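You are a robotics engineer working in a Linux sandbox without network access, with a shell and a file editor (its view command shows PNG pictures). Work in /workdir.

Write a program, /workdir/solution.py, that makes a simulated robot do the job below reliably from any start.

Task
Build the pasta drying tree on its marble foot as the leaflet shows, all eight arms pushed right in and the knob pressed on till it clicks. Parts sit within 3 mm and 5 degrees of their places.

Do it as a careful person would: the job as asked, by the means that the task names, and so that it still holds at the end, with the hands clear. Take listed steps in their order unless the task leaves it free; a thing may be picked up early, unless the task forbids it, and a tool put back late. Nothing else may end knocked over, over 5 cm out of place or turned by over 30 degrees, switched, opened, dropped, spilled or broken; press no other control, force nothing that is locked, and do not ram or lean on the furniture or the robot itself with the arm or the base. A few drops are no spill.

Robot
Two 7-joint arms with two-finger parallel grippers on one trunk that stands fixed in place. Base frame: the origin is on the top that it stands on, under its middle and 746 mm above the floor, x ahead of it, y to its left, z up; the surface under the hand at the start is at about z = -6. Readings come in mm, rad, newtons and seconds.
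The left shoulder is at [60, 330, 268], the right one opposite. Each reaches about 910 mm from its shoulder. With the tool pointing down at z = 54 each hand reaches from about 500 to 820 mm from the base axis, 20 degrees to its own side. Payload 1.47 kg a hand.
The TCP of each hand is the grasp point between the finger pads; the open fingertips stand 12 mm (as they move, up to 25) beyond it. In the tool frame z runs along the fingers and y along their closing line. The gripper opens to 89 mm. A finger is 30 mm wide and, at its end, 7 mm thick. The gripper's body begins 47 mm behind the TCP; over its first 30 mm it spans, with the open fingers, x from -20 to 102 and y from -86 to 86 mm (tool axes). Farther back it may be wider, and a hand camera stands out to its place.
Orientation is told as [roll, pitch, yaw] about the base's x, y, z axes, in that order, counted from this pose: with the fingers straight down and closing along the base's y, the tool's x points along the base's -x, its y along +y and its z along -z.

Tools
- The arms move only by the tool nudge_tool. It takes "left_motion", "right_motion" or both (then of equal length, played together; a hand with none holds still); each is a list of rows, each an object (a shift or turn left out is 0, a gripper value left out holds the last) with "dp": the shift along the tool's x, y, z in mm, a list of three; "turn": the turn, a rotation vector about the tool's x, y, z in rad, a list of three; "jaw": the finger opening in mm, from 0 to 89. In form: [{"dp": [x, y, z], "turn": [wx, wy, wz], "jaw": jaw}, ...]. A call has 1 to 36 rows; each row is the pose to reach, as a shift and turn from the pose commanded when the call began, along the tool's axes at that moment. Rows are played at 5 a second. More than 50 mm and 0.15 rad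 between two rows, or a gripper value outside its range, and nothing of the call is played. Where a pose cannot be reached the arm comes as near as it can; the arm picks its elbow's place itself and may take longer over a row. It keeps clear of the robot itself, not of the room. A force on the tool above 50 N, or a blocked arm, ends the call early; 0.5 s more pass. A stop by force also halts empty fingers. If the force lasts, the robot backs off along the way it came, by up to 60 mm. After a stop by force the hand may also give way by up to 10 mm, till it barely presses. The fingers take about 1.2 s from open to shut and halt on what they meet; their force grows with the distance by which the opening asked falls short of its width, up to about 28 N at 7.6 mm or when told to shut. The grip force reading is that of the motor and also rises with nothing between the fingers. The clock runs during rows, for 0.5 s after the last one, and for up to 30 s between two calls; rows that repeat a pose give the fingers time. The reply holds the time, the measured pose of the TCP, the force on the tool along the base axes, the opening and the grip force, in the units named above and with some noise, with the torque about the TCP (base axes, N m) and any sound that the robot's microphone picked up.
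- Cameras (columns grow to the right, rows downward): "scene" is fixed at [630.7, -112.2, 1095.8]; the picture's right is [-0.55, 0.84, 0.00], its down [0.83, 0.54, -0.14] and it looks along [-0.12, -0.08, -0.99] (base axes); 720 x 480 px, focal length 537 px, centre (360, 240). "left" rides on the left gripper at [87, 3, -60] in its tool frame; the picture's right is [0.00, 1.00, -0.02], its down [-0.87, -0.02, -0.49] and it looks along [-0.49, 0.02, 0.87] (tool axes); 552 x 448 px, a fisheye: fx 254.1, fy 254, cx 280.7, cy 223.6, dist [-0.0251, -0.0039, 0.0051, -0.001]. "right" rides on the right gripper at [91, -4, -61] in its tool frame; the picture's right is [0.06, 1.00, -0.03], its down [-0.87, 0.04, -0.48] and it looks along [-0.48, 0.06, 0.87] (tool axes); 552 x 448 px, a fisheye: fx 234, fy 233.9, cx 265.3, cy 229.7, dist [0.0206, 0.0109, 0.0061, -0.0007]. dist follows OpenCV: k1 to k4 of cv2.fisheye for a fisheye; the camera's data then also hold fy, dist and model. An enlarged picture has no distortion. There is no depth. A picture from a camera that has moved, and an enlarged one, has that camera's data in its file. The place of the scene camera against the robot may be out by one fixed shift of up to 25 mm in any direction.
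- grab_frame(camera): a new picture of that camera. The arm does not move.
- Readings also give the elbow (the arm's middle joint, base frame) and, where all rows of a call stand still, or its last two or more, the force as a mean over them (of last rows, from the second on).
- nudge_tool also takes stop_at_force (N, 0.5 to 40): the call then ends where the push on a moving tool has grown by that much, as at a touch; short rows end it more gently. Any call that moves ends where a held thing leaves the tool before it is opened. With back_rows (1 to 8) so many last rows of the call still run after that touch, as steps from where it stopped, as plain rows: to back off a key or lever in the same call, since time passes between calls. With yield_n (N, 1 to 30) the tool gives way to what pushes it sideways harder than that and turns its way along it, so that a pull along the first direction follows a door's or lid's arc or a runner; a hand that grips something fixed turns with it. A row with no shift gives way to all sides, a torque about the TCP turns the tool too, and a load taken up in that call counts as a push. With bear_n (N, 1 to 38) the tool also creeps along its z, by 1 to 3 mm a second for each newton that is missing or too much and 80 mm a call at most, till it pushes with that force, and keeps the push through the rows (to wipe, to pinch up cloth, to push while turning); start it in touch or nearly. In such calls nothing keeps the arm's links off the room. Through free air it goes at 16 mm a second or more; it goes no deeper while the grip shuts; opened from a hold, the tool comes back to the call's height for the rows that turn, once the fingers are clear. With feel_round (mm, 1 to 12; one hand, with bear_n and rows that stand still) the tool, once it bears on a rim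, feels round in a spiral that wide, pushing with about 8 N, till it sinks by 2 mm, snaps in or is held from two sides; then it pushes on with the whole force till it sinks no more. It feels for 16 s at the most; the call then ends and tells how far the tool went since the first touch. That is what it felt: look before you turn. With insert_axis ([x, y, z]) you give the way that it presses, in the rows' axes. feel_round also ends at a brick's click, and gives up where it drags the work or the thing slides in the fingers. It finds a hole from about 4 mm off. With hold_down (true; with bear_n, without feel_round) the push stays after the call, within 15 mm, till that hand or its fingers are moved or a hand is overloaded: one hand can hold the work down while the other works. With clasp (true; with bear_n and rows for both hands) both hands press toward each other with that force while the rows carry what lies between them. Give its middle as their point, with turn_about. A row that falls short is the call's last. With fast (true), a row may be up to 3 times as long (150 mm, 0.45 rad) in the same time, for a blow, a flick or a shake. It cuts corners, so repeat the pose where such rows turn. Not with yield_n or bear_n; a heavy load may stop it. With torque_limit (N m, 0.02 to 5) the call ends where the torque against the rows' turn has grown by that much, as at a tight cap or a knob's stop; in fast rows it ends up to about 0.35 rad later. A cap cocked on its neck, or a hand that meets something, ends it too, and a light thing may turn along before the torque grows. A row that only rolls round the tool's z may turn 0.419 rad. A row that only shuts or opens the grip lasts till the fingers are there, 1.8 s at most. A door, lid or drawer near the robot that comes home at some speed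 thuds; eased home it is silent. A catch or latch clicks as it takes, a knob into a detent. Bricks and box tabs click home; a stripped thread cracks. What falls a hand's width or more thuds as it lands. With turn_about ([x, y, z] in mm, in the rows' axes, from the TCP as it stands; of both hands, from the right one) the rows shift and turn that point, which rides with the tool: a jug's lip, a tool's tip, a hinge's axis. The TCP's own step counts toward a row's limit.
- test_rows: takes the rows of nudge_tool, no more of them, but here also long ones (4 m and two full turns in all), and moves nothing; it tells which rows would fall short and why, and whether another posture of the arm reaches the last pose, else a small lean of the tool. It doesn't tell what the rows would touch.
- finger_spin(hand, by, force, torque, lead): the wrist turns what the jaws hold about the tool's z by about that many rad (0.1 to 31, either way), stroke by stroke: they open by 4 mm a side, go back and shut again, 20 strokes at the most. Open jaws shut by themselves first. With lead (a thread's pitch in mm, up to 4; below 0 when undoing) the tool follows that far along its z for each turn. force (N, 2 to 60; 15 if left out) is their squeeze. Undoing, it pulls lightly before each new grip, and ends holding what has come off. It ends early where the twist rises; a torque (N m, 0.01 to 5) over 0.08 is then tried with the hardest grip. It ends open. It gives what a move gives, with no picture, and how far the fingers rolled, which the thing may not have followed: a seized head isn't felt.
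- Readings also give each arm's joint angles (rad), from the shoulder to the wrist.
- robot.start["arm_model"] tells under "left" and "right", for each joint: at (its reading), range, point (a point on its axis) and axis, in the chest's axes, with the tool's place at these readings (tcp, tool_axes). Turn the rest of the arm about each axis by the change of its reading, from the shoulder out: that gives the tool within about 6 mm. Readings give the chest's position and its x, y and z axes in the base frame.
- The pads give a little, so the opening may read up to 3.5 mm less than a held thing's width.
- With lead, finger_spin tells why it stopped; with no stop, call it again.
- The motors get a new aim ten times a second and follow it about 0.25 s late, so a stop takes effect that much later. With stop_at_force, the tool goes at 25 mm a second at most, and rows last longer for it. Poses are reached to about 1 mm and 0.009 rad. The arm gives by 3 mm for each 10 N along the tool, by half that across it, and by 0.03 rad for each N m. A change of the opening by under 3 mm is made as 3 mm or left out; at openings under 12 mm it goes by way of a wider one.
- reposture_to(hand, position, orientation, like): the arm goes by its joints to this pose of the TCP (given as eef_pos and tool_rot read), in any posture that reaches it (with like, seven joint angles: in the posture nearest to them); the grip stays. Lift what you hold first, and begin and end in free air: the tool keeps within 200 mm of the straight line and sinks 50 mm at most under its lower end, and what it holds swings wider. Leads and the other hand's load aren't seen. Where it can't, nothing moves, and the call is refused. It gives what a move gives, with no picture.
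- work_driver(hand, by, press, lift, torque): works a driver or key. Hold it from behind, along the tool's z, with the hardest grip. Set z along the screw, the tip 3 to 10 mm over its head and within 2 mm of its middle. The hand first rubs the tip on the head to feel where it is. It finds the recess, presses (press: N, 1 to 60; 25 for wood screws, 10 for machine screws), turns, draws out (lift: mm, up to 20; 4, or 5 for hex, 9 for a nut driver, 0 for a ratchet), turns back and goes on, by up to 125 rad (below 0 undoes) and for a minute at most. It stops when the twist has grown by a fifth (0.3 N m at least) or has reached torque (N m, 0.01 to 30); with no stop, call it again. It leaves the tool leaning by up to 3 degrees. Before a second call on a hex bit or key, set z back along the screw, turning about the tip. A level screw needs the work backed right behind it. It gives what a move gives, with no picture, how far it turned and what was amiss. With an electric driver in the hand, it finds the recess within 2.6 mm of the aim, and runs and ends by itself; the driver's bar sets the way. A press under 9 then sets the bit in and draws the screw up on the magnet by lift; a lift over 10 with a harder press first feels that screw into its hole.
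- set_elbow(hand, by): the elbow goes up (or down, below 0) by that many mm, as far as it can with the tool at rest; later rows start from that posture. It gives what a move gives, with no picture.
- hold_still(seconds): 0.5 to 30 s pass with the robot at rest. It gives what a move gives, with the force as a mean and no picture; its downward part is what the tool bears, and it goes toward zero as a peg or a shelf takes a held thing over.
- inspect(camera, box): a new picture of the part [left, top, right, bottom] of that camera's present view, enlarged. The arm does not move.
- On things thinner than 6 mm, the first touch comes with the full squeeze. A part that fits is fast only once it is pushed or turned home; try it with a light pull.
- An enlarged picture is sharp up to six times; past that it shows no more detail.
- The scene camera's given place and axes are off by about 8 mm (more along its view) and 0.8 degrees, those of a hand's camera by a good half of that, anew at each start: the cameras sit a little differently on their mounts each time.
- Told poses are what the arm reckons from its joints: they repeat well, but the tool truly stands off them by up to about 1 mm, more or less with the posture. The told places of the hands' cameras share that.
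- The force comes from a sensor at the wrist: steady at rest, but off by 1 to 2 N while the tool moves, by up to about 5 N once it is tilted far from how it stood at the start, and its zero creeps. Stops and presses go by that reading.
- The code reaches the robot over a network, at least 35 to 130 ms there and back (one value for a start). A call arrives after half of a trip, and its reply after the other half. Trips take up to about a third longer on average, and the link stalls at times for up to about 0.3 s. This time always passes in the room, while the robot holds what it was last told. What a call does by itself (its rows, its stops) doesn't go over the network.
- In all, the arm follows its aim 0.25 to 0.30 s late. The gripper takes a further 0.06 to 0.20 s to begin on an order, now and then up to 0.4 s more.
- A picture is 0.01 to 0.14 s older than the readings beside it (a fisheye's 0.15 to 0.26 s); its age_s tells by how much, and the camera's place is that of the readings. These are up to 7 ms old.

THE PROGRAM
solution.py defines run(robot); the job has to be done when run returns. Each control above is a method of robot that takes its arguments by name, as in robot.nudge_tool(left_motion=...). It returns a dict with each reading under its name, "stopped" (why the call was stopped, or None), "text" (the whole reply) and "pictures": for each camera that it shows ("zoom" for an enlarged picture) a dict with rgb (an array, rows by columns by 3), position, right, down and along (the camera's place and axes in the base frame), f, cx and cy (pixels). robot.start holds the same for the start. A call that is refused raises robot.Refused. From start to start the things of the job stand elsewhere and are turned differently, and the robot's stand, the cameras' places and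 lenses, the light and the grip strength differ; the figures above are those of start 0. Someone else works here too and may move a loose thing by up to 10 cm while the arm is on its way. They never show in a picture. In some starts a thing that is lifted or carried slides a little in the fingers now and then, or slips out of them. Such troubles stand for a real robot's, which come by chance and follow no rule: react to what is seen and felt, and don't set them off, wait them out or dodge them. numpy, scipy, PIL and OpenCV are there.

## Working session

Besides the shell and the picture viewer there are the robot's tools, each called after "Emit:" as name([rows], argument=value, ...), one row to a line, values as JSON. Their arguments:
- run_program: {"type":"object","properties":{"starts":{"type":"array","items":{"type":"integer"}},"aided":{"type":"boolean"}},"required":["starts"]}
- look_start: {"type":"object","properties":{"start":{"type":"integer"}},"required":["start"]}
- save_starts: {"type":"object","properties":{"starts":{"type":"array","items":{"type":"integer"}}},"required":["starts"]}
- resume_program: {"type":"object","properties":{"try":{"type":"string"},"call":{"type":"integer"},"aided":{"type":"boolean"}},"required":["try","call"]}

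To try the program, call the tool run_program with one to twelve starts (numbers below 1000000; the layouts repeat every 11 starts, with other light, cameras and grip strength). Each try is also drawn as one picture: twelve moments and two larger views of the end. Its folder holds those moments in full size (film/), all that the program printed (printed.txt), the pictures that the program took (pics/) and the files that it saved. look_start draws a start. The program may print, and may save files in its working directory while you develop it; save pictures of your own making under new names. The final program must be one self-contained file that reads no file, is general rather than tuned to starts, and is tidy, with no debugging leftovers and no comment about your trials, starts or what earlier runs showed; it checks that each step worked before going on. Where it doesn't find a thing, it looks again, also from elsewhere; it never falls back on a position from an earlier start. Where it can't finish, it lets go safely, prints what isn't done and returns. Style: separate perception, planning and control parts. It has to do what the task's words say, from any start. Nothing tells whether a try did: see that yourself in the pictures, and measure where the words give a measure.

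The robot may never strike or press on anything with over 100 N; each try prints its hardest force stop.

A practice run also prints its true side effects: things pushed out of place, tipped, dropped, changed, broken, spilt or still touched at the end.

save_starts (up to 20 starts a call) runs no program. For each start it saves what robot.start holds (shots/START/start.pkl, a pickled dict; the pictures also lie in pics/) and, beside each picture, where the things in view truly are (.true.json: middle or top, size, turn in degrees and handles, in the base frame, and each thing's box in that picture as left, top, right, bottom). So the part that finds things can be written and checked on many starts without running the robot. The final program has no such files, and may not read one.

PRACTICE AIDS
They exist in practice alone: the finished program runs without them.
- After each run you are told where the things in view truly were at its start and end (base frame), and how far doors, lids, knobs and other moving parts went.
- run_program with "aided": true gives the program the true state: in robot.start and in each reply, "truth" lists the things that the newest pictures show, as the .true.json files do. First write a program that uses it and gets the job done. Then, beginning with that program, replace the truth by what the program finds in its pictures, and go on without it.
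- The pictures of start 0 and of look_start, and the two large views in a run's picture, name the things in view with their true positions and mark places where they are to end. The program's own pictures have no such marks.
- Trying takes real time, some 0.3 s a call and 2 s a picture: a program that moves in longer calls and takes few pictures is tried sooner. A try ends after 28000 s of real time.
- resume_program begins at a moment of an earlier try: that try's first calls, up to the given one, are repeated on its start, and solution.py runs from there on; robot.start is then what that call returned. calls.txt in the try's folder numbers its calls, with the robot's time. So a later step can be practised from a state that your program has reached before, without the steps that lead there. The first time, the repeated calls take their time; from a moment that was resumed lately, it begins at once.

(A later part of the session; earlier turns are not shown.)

View /workdir/pics/s.png

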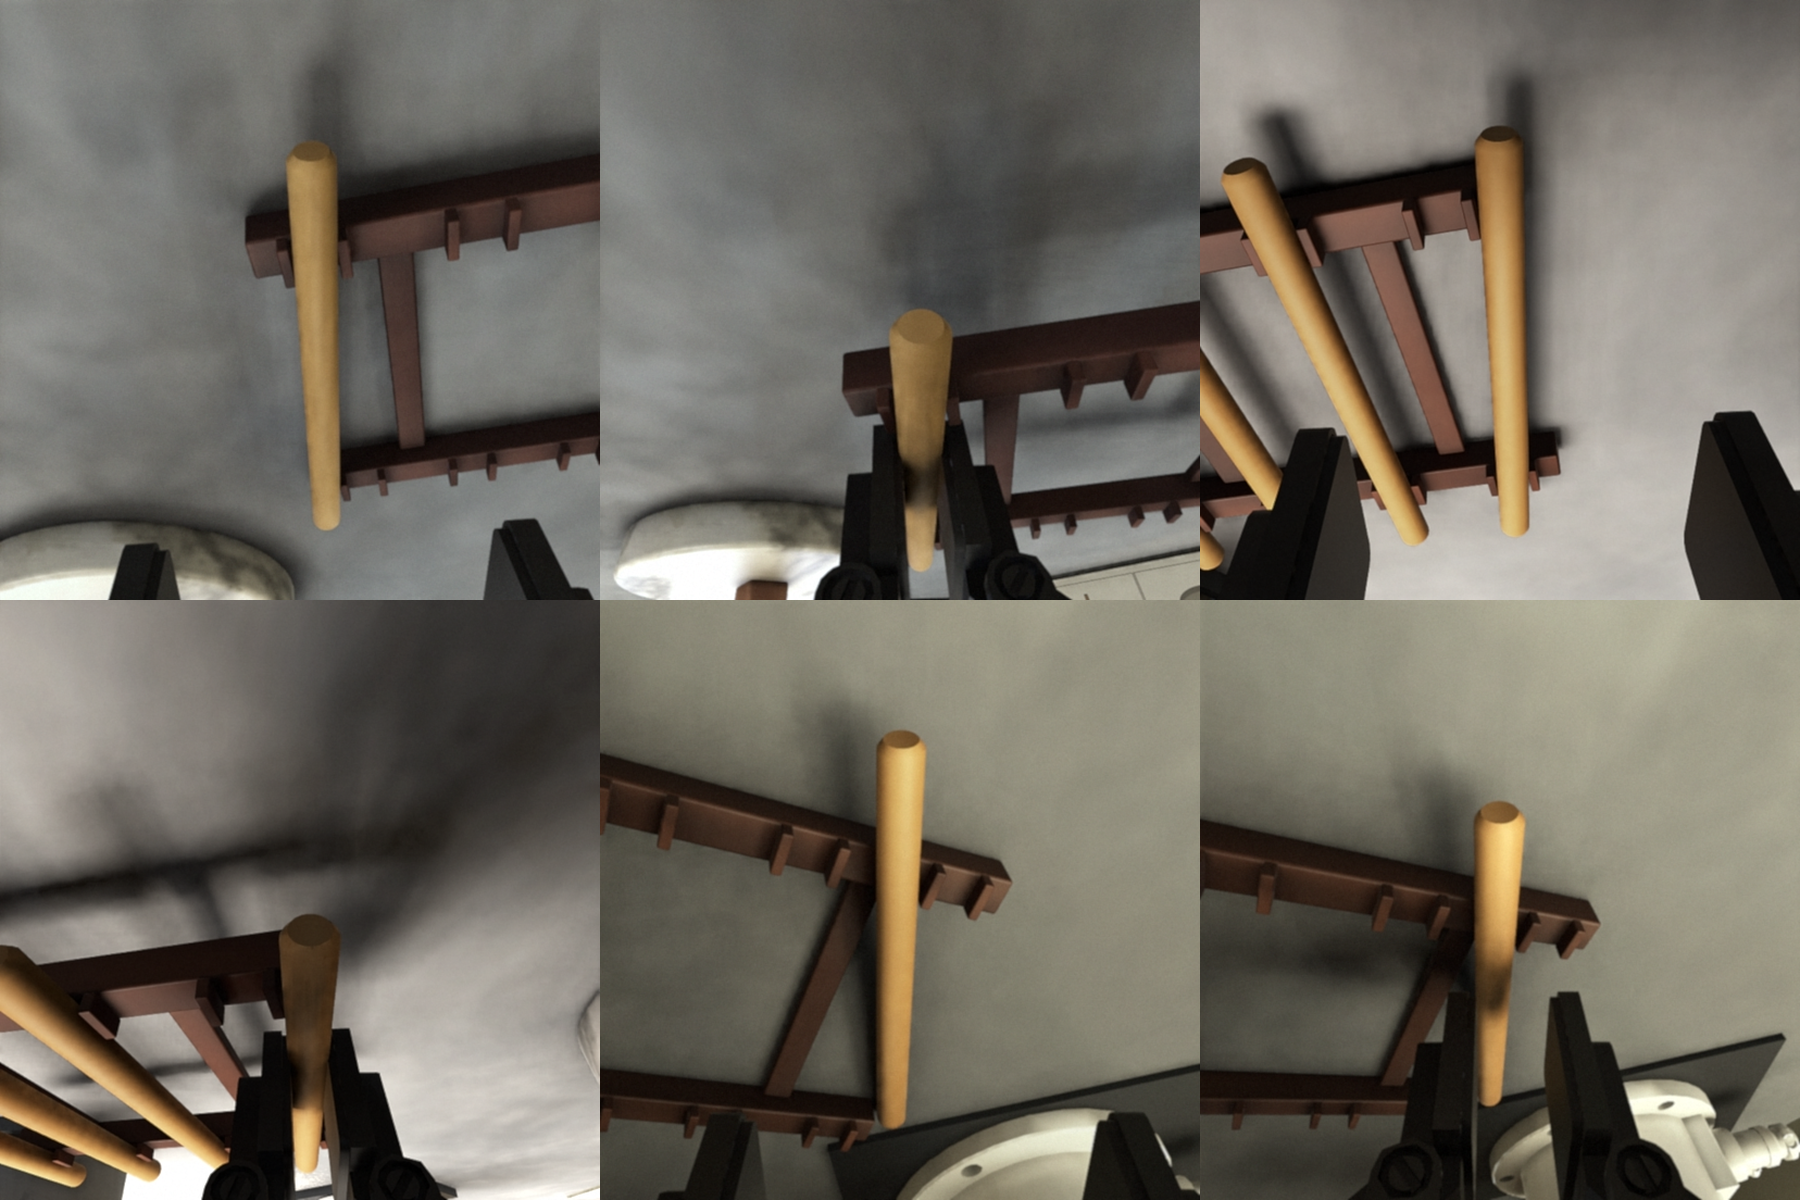

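```bash
cd /workdir && wc -l src/*.py dev/shim.py dev/spy.py && cat src/a_geometry.py
```

```text
   159 src/a_geometry.py
   433 src/b_perception.py
   610 src/c_planning.py
   122 src/d_control.py
   622 src/e_job.py
    50 dev/shim.py
    37 dev/spy.py
  2033 total
"""Builds the pasta drying tree: post, head, four arms along the post's faces, four between, knob.

Lengths are in mm, angles in rad, forces in N. Poses are 4 x 4 matrices in the base frame.
"""
import itertools
from contextlib import contextmanager, suppress
from dataclasses import dataclass
from functools import cached_property, partial

import cv2
import numpy as np
from scipy.ndimage import map_coordinates
from scipy.optimize import least_squares
from scipy.sparse.csgraph import dijkstra
from scipy.spatial import ConvexHull, KDTree
from scipy.spatial.transform import Rotation

# ======================================================================================
# The kit, at its nominal size. A part's z runs along its axis.
# ======================================================================================

DEG = np.pi / 180
FOOT_RADIUS, FOOT_HEIGHT, FOOT_HOLE = 84.7, 26.0, 18.3      # origin: middle of the top face
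POST_LENGTH, POST_WIDTH = 180.0, 26.0                       # origin: middle
TENON_LENGTH, TENON_WIDTH = 20.0, 18.0
DISC_RADIUS, DISC_TOP = 40.8, 53.0                          # head; origin: middle of its underside
NECK_RADIUS, NECK_TOP = 15.0, 66.2
PEG_RADIUS, PEG_TOP = 4.9, 77.6
HOLE_HEIGHT, HOLE_DEPTH, HOLE_RADIUS, HOLE_RISE = 39.1, 23.3, 5.7, 6 * DEG
DOWEL_LENGTH, DOWEL_RADIUS = 160.0, 5.5                     # origin: middle; z away from the head
KNOB_RADIUS, KNOB_HEIGHT = 14.0, 29.0                       # origin: middle of its underside
REST_HEIGHT, RAIL_SPAN = 17.0, 110.0                        # of a dowel's axis on a rest; between its rails

FINGERTIP = 24.5                                            # beyond the TCP, with the fingers nearly shut

# ======================================================================================
# Geometry
# ======================================================================================

X, Y, UP = np.eye(3)


def unit(v):
    return v / np.linalg.norm(v, axis=-1, keepdims=True)


def heading(angle):
    return np.array([np.cos(angle), np.sin(angle), 0.0])


def bearing(v):
    return np.arctan2(v[..., 1], v[..., 0])


def wrap(angle, period=2 * np.pi):
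    return (angle + period / 2) % period - period / 2


def pose(place=(0, 0, 0), turn=(0, 0, 0)):
    """The pose with this origin, turned by this rotation vector."""
    out = np.eye(4)
    out[:3, :3] = cv2.Rodrigues(np.array(turn, float))[0]
    out[:3, 3] = place
    return out


def pose_along(place, axis):
    """The pose with this origin and z axis, and its y level."""
    return pose(place, UP * bearing(axis)) @ pose(turn=Y * np.arccos(unit(axis)[2]))


def inverse(T):
    return np.linalg.inv(T)


def origin(T):
    return T[..., :3, 3]


def axis(T, k=2):
    return T[..., :3, k]


def turn_of(T):
    return Rotation.from_matrix(T[:3, :3]).as_rotvec()


def apply(T, points):
    return np.asarray(points, float) @ T[:3, :3].T + T[:3, 3]


def shifted(T, by):
    return pose(by) @ T


def turned(T, about, angle):
    """T, turned round the upright line through a point."""
    return pose(about, UP * angle) @ pose(-about) @ T


def tool_pose(place, azimuth, lean=0.0, roll=0.0):
    """Fingers down, the camera toward azimuth; lean tips the wrist to the camera's side."""
    return (pose(place, UP * azimuth) @ pose(turn=X * (np.pi + roll))
            @ pose(turn=-Y * lean))


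def backed(T, distance):
    """A tool pose drawn back along its fingers."""
    return T @ pose([0, 0, -distance])


def same_place(part, other):
    """Whether two sightings of long parts are of one."""
    ends = apply(inverse(other) @ part, [-50 * UP, 50 * UP])
    return np.abs(ends[:, 1]).max() < 10 and np.linalg.norm(ends.mean(0)) < 100


class World:
    """What is known of the table and the parts."""

    def __init__(self):
        self.table = -6.0
        self.scale = 1.0
        self.foot = None
        self.loose = {"post": [], "head": [], "dowel": [], "knob": []}
        self.outline = []           # points of the table on which things have been seen to lie
        self.missed = []            # places where parts have gone missing
        self.seen_dowels = []       # where dowels have lain, and so the rests stand
        self.wedged = []            # dowels that have lifted their rest
        self.futile = []            # tool poses that have been tried in vain
        self.stand = None           # the pose in which the foot is to carry the tree
        self.post_stands = False
        self.head = None            # once it is on the post; its x lies along a face of the post
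        self.filled = set()

    @contextmanager
    def supposing(self, **changes):
        kept = {name: getattr(self, name) for name in changes}
        vars(self).update(changes)
        try:
            yield
        finally:
            vars(self).update(kept)

    def seat(self, hole, head=None):
        """The pose of a dowel that is home in this hole of the head."""
        head = self.head if head is None else head
        mouth = pose(np.array([DISC_RADIUS, 0, HOLE_HEIGHT]) * self.scale, Y * (np.pi / 2 - HOLE_RISE))
        out = (DOWEL_LENGTH / 2 - HOLE_DEPTH) * self.scale
        return head @ pose(turn=UP * hole * np.pi / 4) @ mouth @ pose(UP * out)

    def on_axis(self, part, height):
        """The point on a part's axis at this nominal height."""
        return apply(part, UP * height * self.scale)


class Setback(Exception):
    """A step did not work; it may be tried again."""
```

```bash
cd /workdir && cat src/b_perception.py
```

```text
# ======================================================================================
# Perception: the parts' known shapes are fitted to the edges in the hand cameras' pictures
# ======================================================================================

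SQUARE = np.array([(1, 1), (-1, 1), (-1, -1), (1, -1)], float)
EASED_SQUARE = np.array([(1, .9), (.9, 1), (-.9, 1), (-1, .9), (-1, -.9), (-.9, -1), (.9, -1), (1, -.9)])
# How far a part may be from where it is expected: mm along, and degrees round, the x, y and z axes.
LYING, RESTING, ANYWHERE = (8, 8, 0.8, 0.3, 0.3, 5), (6, 6, 5, 3, 3, 4), (9, 9, 12, 2, 2, 9)
STANDING, HELD, SLID = (4, 4, 1, 1.5, 1.5, 5), (3, 0.8, 3, 1, 3, 1), (8, 1, 8, 2, 12, 2)
MOUNT_ERRORS = np.array([[4.0], [0.4 * DEG], [0.6]])        # usual: a camera's shift and turn, a hand's offset
FAIR = {"foot": 0.45, "post": 0.5, "head": 0.36, "dowel": 0.55, "knob": 0.5}    # share of edges that has to match
LONG = ("post", "dowel")


class Solid:
    """A convex body: a cross-section (round, unless given) scaled by a profile of radii and heights.
    Besides its outline, the rims with the listed numbers show as edges."""

    def __init__(self, profile, frame=np.eye(4), section=None, rims=()):
        radii, heights = np.array([(0, profile[0][1]), *profile, (0, profile[-1][1])], float).T
        if section is None:
            sides = 4 * int(2.4 * np.sqrt(radii.max()))
            section = [heading(2 * np.pi * k / sides)[:2] * (1 + 3.3 / sides ** 2) for k in range(sides)]
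        self.rings = apply(frame, radii[:, None, None] * np.pad(section, [(0, 0), (0, 1)]) + heights[:, None, None] * UP)
        around = np.roll(self.rings, -1, 1) - self.rings
        self.normals = unit(np.cross(around[:-1] + around[1:], np.diff(self.rings, axis=0)))
        self.offsets = (self.normals * self.rings[:-1]).sum(-1)
        self.rims = np.isin(np.arange(len(profile)), rims)[:, None]

    def edges(self, eye):
        """Segments that show as edges from the eye, directed so that the body is on their left."""
        front = self.normals @ eye > self.offsets
        before = np.roll(front, 1, 1)
        level = np.stack([self.rings, np.roll(self.rings, -1, 1)], 2)[1:-1]
        rising = np.stack([self.rings[:-1], self.rings[1:]], 2)
        return np.vstack([level[front[1:] & (~front[:-1] | self.rims)], level[front[:-1] & ~front[1:], ::-1],
                          rising[before & ~front], rising[front & ~before, ::-1]])

    def hides(self, eye, points):
        normals = self.normals.reshape(-1, 3)
        slope = unit(eye - points) @ normals.T + 1e-12
        crossing = (self.offsets.ravel() - 0.3 - points @ normals.T) / slope
        return np.where(slope < 0, crossing, 0).max(1) < np.where(slope > 0, crossing, np.inf).min(1)


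class Shape:
    """A part as convex bodies, the rims of holes in them, and bodies that only screen it."""

    def __init__(self, kind, world):
        size = np.diag([world.scale] * 3 + [1])
        self.kind, self.screens, holes = kind, [], []
        dowel = [(4, -DOWEL_LENGTH / 2), (DOWEL_RADIUS, 2 - DOWEL_LENGTH / 2),
                 (DOWEL_RADIUS, DOWEL_LENGTH / 2 - 2), (4, DOWEL_LENGTH / 2)]
        if kind == "foot":
            self.solids = [Solid([(FOOT_RADIUS, 1.5 - FOOT_HEIGHT), (FOOT_RADIUS, -3), (FOOT_RADIUS - 4, 0)], size)]
            holes = [apply(size, np.pad(SQUARE * FOOT_HOLE / 2, [(0, 0), (0, 1)]))]
        elif kind == "post":
            end, shoulder, side = POST_LENGTH / 2, POST_LENGTH / 2 - TENON_LENGTH, POST_WIDTH / 2
            self.solids = [Solid([(side - 1, -shoulder), (side, 1 - shoulder), (side, shoulder - 1),
                                  (side - 1, shoulder)], size, EASED_SQUARE),
                           Solid([(TENON_WIDTH / 2, -end), (TENON_WIDTH / 2, end)], size, SQUARE, rims=[0, 1])]
        elif kind == "head":
            self.solids = [Solid([(18.5, 0), (18.5, 24)], size),
                           Solid([(18.5, 20.5), (DISC_RADIUS, 27.4), (DISC_RADIUS, 50.1), (30.6, 52.5)], size, rims=[2]),
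                           Solid([(NECK_RADIUS, 50), (NECK_RADIUS, NECK_TOP)], size, rims=[1]),
                           Solid([(PEG_RADIUS, 60), (PEG_RADIUS, PEG_TOP - 1.4), (3.7, PEG_TOP)], size, rims=[2])]
            across, up = HOLE_RADIUS * np.array([heading(k * np.pi / 10)[:2] for k in range(20)]).T
            rim = np.column_stack([np.sqrt(DISC_RADIUS ** 2 - across ** 2), across, HOLE_HEIGHT + up])
            holes = [apply(pose(turn=UP * hole * np.pi / 4) @ size, rim) for hole in {*range(8)} - world.filled]
            for hole in world.filled:
                seat = world.seat(hole, np.eye(4)) @ size
                self.solids.append(Solid([(DOWEL_RADIUS, -70), (DOWEL_RADIUS, -35)], seat))
                self.screens.append(Solid(dowel, seat))
        elif kind == "dowel":
            self.solids = [Solid(dowel, size)]
        else:
            self.solids = [Solid([(11.5, 0), (KNOB_RADIUS, 3.3), (KNOB_RADIUS, 20), (6.3, KNOB_HEIGHT)], size, rims=[1])]
        self.holes = [np.stack([rim, np.roll(rim, 1, 0)], 1) for rim in holes]

    def strokes(self, part, view, count):
        """Short pieces, in the part's frame, of the edges that it would show in this pose."""
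        eye = apply(inverse(part), origin(view.camera))
        segments = np.vstack([solid.edges(eye) for solid in self.solids] + self.holes)
        lengths = np.linalg.norm(np.diff(unit(segments - eye), axis=1)[:, 0], axis=1) + 0.5 / np.linalg.norm(eye)
        places = np.interp((np.arange(1500) + 0.5) / 1500 * lengths.sum(), np.r_[0, np.cumsum(lengths)],
                           np.arange(len(segments) + 1))
        starts, ends = segments[places.astype(int)].transpose(1, 0, 2)
        points = starts + (places % 1)[:, None] * (ends - starts)
        strokes = np.stack([points, points + 0.3 * unit(ends - starts)], 1)
        strokes = strokes[view.shows(apply(part, points))]
        strokes = strokes[::max(1, len(strokes) // (2 * count))]
        for solid in self.solids + self.screens:
            strokes = strokes[~solid.hides(eye, strokes[:, 0])]
        return strokes[np.linspace(0, len(strokes) - 1, min(count, len(strokes))).astype(int)]


def may_be(kind, rgb):
    """Whether colours could be those of a part, in light or shade."""
    red, green, blue = np.log(rgb + 6.0).T
    fits = {"foot": np.abs(red - blue) < 0.6, "knob": green - red > -0.2, "head": red - blue > -0.3}
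    return (rgb.max(1) < 28) | fits.get(kind, red - blue > 0.2)


def sample(image, pixels):
    """An image's values at pixels given as (column, row)."""
    planes = [map_coordinates(plane, np.moveaxis(pixels, -1, 0)[::-1], order=1, mode="nearest")
              for plane in np.moveaxis(np.atleast_3d(image), 2, 0)]
    return np.stack(planes, -1) if image.ndim == 3 else planes[0]


class Edges:
    """The sharp edges in a picture, each with a direction across it and the colour behind it."""

    def __init__(self, rgb):
        image = cv2.GaussianBlur(rgb.astype(np.float32), (0, 0), 1.0)
        light = image.mean(2)
        vivid = 2.5 * image - 1.5 * light[..., None]
        slope = cv2.Sobel(vivid, -1, 1, 0) + 1j * cv2.Sobel(vivid, -1, 0, 1)
        slope = np.sqrt((slope ** 2).mean(2)) / 8
        strength = np.abs(slope)
        contrast = strength / np.sqrt(light + 10)
        faintness = max(0.05, 2.5 * np.median(contrast)) / (contrast + 1e-6)
        rows, columns = np.nonzero(faintness < 1)
        pixels, peak = np.column_stack([columns, rows]).astype(float), strength[rows, columns]
        across = np.column_stack([slope.real[rows, columns], slope.imag[rows, columns]]) / peak[:, None]
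        wide_a, near_a, near_b, wide_b = (sample(strength, pixels + k * across) for k in (-3.5, -1, 1, 3.5))
        crest = (peak > near_a) & (peak >= near_b) & (peak > 0.8 * (wide_a + wide_b))
        shift = (near_a - near_b)[crest] / (near_a + near_b - 2 * peak)[crest] / 2
        self.pixels = np.tile(pixels[crest] + shift[:, None] * across[crest], (2, 1))
        self.across = np.vstack([across[crest], -across[crest]])
        self.doubt = np.tile(0.95 * faintness[rows, columns][crest], 2)
        self.colours = sample(image, self.pixels - 3 * self.across)
        self.trees = {}

    def nearest(self, kind, strokes, slack):
        """For strokes in the picture: how well an edge of such a part matches each, from 1 down to
        0 at slack pixels or half a radian off, and that edge's pixel."""
        if (kind, slack) not in self.trees:
            keys = np.column_stack([self.pixels / slack, 2 * self.across, self.doubt])
            self.trees[kind, slack] = KDTree(np.vstack([keys[may_be(kind, self.colours)], np.full(5, -1e3)]))
        tree, starts = self.trees[kind, slack], strokes[..., 0, :]
        gaps, found = tree.query(np.concatenate([starts / slack, 2 * outward(strokes), 0 * starts[..., :1]], -1),
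                                 distance_upper_bound=1)
        return 1 - np.minimum(gaps, 1) ** 2, tree.data[found % tree.n, :2] * slack


def outward(strokes):
    return unit(strokes[..., 1, :] - strokes[..., 0, :])[..., ::-1] * [-1, 1]


class View:
    """A picture, its lens, the pose of its camera, and the poses and openings of the hands."""

    def __init__(self, picture, camera, hands=()):
        self.picture, self.camera, self.hands = picture, camera, hands
        self.focal = np.array([picture["f"], picture.get("fy", picture["f"])], float)
        self.centre = np.array([picture["cx"], picture["cy"]], float)
        self.size = np.array(picture["rgb"].shape[1::-1])
        self.fingers = [Solid([(1, -60), (1, FINGERTIP + 1 - ((jaw - 15) / 21) ** 2)],
                              tool @ pose(Y * side * (jaw / 2 + 7)), SQUARE * [16.5, 8])
                        for tool, jaw in hands for side in (-1, 1)]

    @cached_property
    def edges(self):
        return Edges(self.picture["rgb"])

    def within(self, frame):
        """The same view, told in another frame."""
        back = inverse(frame)
        return View(self.picture, back @ self.camera, [(back @ tool, jaw) for tool, jaw in self.hands])

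    def project(self, points, camera=None):
        seen = apply(inverse(self.camera if camera is None else camera), points)
        if self.picture.get("model") != "fisheye":
            return seen[..., :2] / np.maximum(seen[..., 2:], 1e-3) * self.focal + self.centre
        off = np.linalg.norm(seen[..., :2], axis=-1, keepdims=True) + 1e-9
        angle = np.arctan2(off, seen[..., 2:])
        bent = angle * np.polyval([*self.picture["dist"][::-1], 1], np.minimum(angle, 1.4) ** 2)
        return seen[..., :2] * bent / off * self.focal + self.centre

    def shows(self, points):
        pixels = self.project(points)
        shown = np.all((pixels > 4) & (pixels < self.size - 5), -1)
        for finger in self.fingers:
            shown &= ~finger.hides(origin(self.camera), points)
        return shown

    def pixels_per_mm(self, point):
        steps = self.project(point + self.camera[:3, :2].T) - self.project(point)
        return np.sqrt(abs(np.linalg.det(steps)))


def nudged(part, changes):
    """A pose after changes, each a shift and a turn about its origin."""
    out = np.broadcast_to(part, changes.shape[:-1] + (4, 4)).copy()
    out[..., :3, :3] = Rotation.from_rotvec(changes[..., 3:]).as_matrix() @ part[:3, :3]
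    out[..., :3, 3] += changes[..., :3]
    return out


class Fit:
    """The pose, near a guess, in which a shape best matches the edges in some views."""

    def __init__(self, shape, guess, views, spread):
        self.shape, self.guess, self.views = shape, guess, views
        self.spread = np.array(spread) * np.repeat([1, DEG], 3)
        self.zooms = [view.pixels_per_mm(origin(guess)) for view in views]
        part = max((self.polish(start) for start in self.search()), key=self.match)
        slide = max(self.slides(), key=lambda slide: self.marks((part @ slide)[None], 1.0, 250)[0])
        self.guess = guess @ slide
        self.part = max([self.polish(part @ slide), part], key=self.match)
        self.mark = self.match(self.part)

    def change(self, part):
        return np.r_[origin(part) - origin(self.guess), turn_of(part @ inverse(self.guess))]

    def marks(self, parts, slack, count):
        """How well the shape matches in each of some poses that are much like the first."""
        marks = [np.zeros((len(parts), 1))]
        for view, zoom in zip(self.views, self.zooms):
            strokes = self.shape.strokes(parts[0], view, count)
            placed = strokes.reshape(-1, 3) @ parts[:, :3, :3].transpose(0, 2, 1) + origin(parts)[:, None]
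            drawn = view.project(placed).reshape(len(parts), -1, 2, 2)
            marks.append(view.edges.nearest(self.shape.kind, drawn, max(2.0, slack * zoom))[0])
        return np.hstack(marks).mean(1)

    def match(self, part):
        return self.marks(part[None], 0.5, 250)[0]

    def search(self):
        """A few likely poses, from a cloud of them that draws together where the edges match."""
        random = np.random.default_rng(0)
        changes = np.vstack([np.zeros(6), random.normal(size=(1500, 6)) * self.spread])
        for slack in (5.0, 3.0, 1.8):
            marks = self.marks(nudged(self.guess, changes), slack, 48) - 0.002 * ((changes / self.spread) ** 2).sum(1)
            stride = np.minimum(slack / 2.5 / np.repeat([1, 50], 3), self.spread / 2)
            leaders = []
            for _ in range(12):
                leaders.append(changes[marks.argmax()])
                marks[np.abs((changes - leaders[-1]) / np.repeat([slack, slack / 50], 3)).max(1) < 0.8] = -np.inf
            changes = np.vstack([leaders, np.repeat(leaders, 60, 0) + random.normal(size=(720, 6)) * stride])
        return nudged(self.guess, changes[:3])

    def slides(self):
        """Steps of the motion that changes the outline least."""
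        if self.shape.kind in LONG:
            return [pose(UP * shift) for shift in np.arange(-24, 25, 1.5)]
        period = {"foot": np.pi / 2, "head": np.pi / 4, "knob": 0}[self.shape.kind]
        return [pose(turn=UP * angle) for angle in np.unique(np.linspace(-period / 2, period / 2, 25))]

    def polish(self, part):
        """Least squares on the nearest edges. The outline may be a hair wider or narrower than the shape's."""
        def misses(change, pairs):
            moved = nudged(self.guess, change[:6] * self.spread)
            return np.concatenate([change] + [
                (((view.project(apply(moved, points)) - pixels) * across).sum(1) + 0.1 * zoom * change[6]) * weights
                for view, zoom, points, pixels, across, weights in pairs])

        change = np.r_[self.change(part) / self.spread, 0]
        for slack in (1.8, 1.8, 1.0, 1.0, 0.5):
            pairs = []
            for view, zoom in zip(self.views, self.zooms):
                strokes = self.shape.strokes(part, view, 250)
                drawn = view.project(apply(part, strokes))
                marks, pixels = view.edges.nearest(self.shape.kind, drawn, max(2.0, slack * zoom))
                pairs.append((view, zoom, strokes[:, 0], pixels, outward(drawn), marks / np.hypot(0.7, 0.25 * zoom)))
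            change = least_squares(misses, change, args=[pairs], method="lm", max_nfev=8).x
            part = nudged(self.guess, change[:6] * self.spread)
        return part


def tint(view, weights):
    return np.log(view.picture["rgb"] + np.float32(10)) @ np.float32(weights)


def ring(radius, count=12):
    return radius * np.array([heading(2 * np.pi * k / count)[:2] for k in range(count)])


def row(half_length, y):
    return np.linspace([-half_length, y], [half_length, y], 9)


@dataclass
class Look:
    """How a loose part stands out from above."""
    level: float            # height over the table at which it shows
    weights: tuple          # of log red, green and blue
    on: np.ndarray          # points on it
    off: list               # groups of points off it
    least: float            # contrast that is worth a closer look

    def contrast(self, tint_at):
        on = tint_at(self.on)
        return 0.8 * np.min(on, 0) + 0.2 * np.mean(on, 0) - np.max([np.mean(tint_at(off), 0) for off in self.off], 0)


LOOKS = {
    "foot": Look(FOOT_HEIGHT, (0, 0.5, 0.5), np.vstack([ring(25), ring(48), ring(68)]), [ring(2), ring(108)], -0.25),
    "post": Look(18, (1.2, 0, -1), np.vstack([row(66, -6), row(66, 6)]), [row(60, -30), row(60, 30)], 0.25),
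    "head": Look(42, (1, -1, 0), np.vstack([ring(16), ring(29)]), [ring(68)[:6], ring(68)[6:]], 0.06),
    "dowel": Look(REST_HEIGHT, (1.4, 0.3, -1), row(70, 0), [row(72, -13), row(72, 13), row(98, 0)[::8]], 0.22),
    "knob": Look(18, (-0.7, 1, -0.3), ring(5), [ring(32)[:6], ring(32)[6:]], 0.2)}


class Sight:
    """Finds parts in the pictures of the hand cameras."""

    def __init__(self, world, pictures, tools):
        self.world = world
        self.lenses = {hand: pictures[hand] for hand in tools}
        self.mounts = {}
        for hand, tool in tools.items():
            axes = np.column_stack([pictures[hand][key] for key in ("right", "down", "along")])
            self.mounts[hand] = inverse(tool) @ pose(pictures[hand]["position"], Rotation.from_matrix(axes).as_rotvec())

    def view(self, hand, hands, picture):
        return View(picture, hands[hand][0] @ self.mounts[hand], hands.values())

    def box(self, hand, tool, points):
        """The part of a hand camera's picture that shows the points."""
        view = View(self.lenses[hand], tool @ self.mounts[hand])
        pixels = view.project(points)
        low = np.clip(pixels.min(0), 0, view.size - 40)
        return [int(edge) for edge in (*low, *np.clip(pixels.max(0), low + 40, view.size))]

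    def bounds(self, kind, part, margin, held=False):
        """Points round a part, or round its leading end if it is held."""
        radius, low, high = {"foot": (FOOT_RADIUS, 0, 0), "socket": (FOOT_HOLE, 0, 0),
                             "post": (POST_WIDTH / 2, -90, -35 if held else 90), "head": (DISC_RADIUS, 35, 55),
                             "dowel": (DOWEL_RADIUS, -80, -10 if held else 80),
                             "knob": (KNOB_RADIUS, 0, KNOB_HEIGHT)}[kind]
        s, flat = self.world.scale, kind in ("foot", "socket", "head")
        return apply(part, [heading(k * np.pi / 4) * (radius * s + margin) + UP * (z * s + side * margin * (not flat))
                            for k in range(8) for side, z in ((-1, low), (1, high))])

    def spot(self, kind, view, most):
        """Rough poses in which loose parts of a kind may lie, the likeliest first."""
        look, cell, border = LOOKS[kind], 2.5, 46
        grid = np.stack(np.meshgrid(np.arange(-290, 1000, cell), np.arange(-720, 740, cell),
                                    self.world.table + look.level, indexing="ij"), -1)[:, :, 0]
        plan = cv2.remap(tint(view, look.weights), np.float32(view.project(grid)), None, cv2.INTER_LINEAR)
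        plan, grid = cv2.GaussianBlur(plan, (0, 0), 0.8), grid[border:-border, border:-border]

        def tint_at(angle, points):
            corners = np.rint(points @ pose(turn=UP * angle)[:2, :2].T / cell).astype(int) + border
            return [plan[i:i + grid.shape[0], j:j + grid.shape[1]] for i, j in corners]

        angles = np.arange(0, 180 if kind in LONG else 1, 3) * DEG
        marks = np.array([look.contrast(partial(tint_at, angle)) for angle in angles])
        angles, marks, found = angles[marks.argmax(0)], marks.max(0), []
        height = {"foot": FOOT_HEIGHT, "post": POST_WIDTH / 2, "dowel": REST_HEIGHT - 3}.get(kind, 0)
        while len(found) < most and marks.max() > look.least:
            peak = np.unravel_index(marks.argmax(), marks.shape)
            place = grid[peak] + UP * (height * self.world.scale - look.level)
            found.append(pose_along(place, heading(angles[peak])) if kind in LONG else pose(place))
            near = np.abs(apply(pose(turn=-UP * angles[peak]), grid - place))[..., :2]
            marks[np.all(near < 2 * np.abs(look.on).max(0) + 13, -1)] = -np.inf
        return found

    def fit(self, kind, guess, views, spread):
        """A part's pose, or None if nothing near the guess looks like it."""
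        fit = Fit(Shape(kind, self.world), guess, views, spread)
        return fit.part if fit.mark > FAIR[kind] else None

    def fit_loose(self, kind, guess, views):
        """The same for a part that lies on the table or on a rest."""
        part = self.fit(kind, guess, views, {"foot": (12, 12, 20, 1, 1, 9), "dowel": RESTING}.get(kind, LYING))
        if part is None:
            return None
        look, view = LOOKS[kind], views[-1]
        plan = pose(origin(part) + UP * look.level * (kind in ("head", "knob")), UP * bearing(axis(part)))
        image = tint(view, look.weights)
        on, *off = (np.median(sample(image, view.project(apply(plan, np.pad(points, [(0, 0), (0, 1)])))))
                    for points in (look.on, *look.off))
        self.debug = on - max(off)
        if on - max(off) < look.least:
            return None
        if kind in LONG:
            return pose_along(origin(part), axis(part))
        return pose(origin(part), UP * bearing(axis(part, 0)))

    def hunt_foot(self, view):
        """The foot's pose if it is within a hand's width of where it was."""
        for shift in sorted(itertools.product(range(-110, 111, 22), repeat=2), key=np.linalg.norm)[:89]:
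            foot = self.fit("foot", shifted(self.world.foot, [*shift, 0]), [view], LYING)
            if foot is not None:
                return foot
        return None

    def rest_stayed(self, dowel, before, after):
        """Whether the wood beside a dowel looks the same after the dowel has been lifted."""
        cells = [(x, side * y, 0) for x in range(-80, 81, 2) for y in range(16, 70, 2) for side in (1, -1)]
        points = apply(pose([*origin(dowel)[:2], self.world.table + 12], UP * bearing(axis(dowel))), cells)
        points = points[before.shows(points) & after.shows(points)]
        tints = [sample(cv2.GaussianBlur(tint(view, (1, 0, -1)), (0, 0), 7), view.project(points))
                 for view in (before, after)]
        self.debug = np.corrcoef(tints)[0, 1], np.std(tints[0])
        return np.std(tints[0]) < 0.03 or np.corrcoef(tints)[0, 1] > 0.55

    def calibrate(self, looks):
        """From looks at the foot, each a hand and its view: where the foot is, the kit's size and how the
        cameras sit on the hands. Gives how far each hand stands from where it reads, or None."""
        world, hands = self.world, list(self.mounts)
        fits = [(hand, Fit(Shape("foot", world), world.foot, [view], ANYWHERE)) for hand, view in looks]
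        fits = [(hands.index(hand), fit.views[0].camera, fit.part) for hand, fit in fits if fit.mark > FAIR["foot"]]

        def misses(guess):
            foot, growth = world.foot @ pose(guess[:3], UP * guess[3]), 1 + guess[4]
            errors = guess[5:].reshape(2, 3, 3)
            out = [errors.ravel()]
            for hand, camera, part in fits:
                shift, turn, offset = errors[hand] * MOUNT_ERRORS
                seen = inverse(camera) @ part
                seen[:3, 3] *= growth
                miss = inverse(foot) @ shifted(camera @ pose(shift, turn) @ seen, offset)
                out += [origin(miss) / (0.2 + np.linalg.norm(origin(seen)) / 700),
                        axis(miss)[:2] / (0.4 * DEG), [wrap(bearing(axis(miss, 0)), np.pi / 2) / (0.5 * DEG)]]
            return np.concatenate(out)

        solved = least_squares(misses, np.zeros(23), loss="soft_l1", x_scale="jac")
        self.debug = solved, fits
        agree = [fit[0] for fit, miss in zip(fits, solved.fun[18:].reshape(-1, 6)) if np.abs(miss[:3]).max() < 4]
        if min(agree.count(0), agree.count(1)) < 3:
            return None
        world.foot = world.foot @ pose(solved.x[:3], UP * solved.x[3])
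        world.scale *= 1 + solved.x[4]
        world.table = world.on_axis(world.foot, -FOOT_HEIGHT)[2]
        errors = dict(zip(hands, solved.x[5:].reshape(2, 3, 3) * MOUNT_ERRORS))
        for hand in hands:
            self.mounts[hand] = self.mounts[hand] @ pose(*errors[hand][:2])
        return {hand: errors[hand][2] for hand in hands}
```

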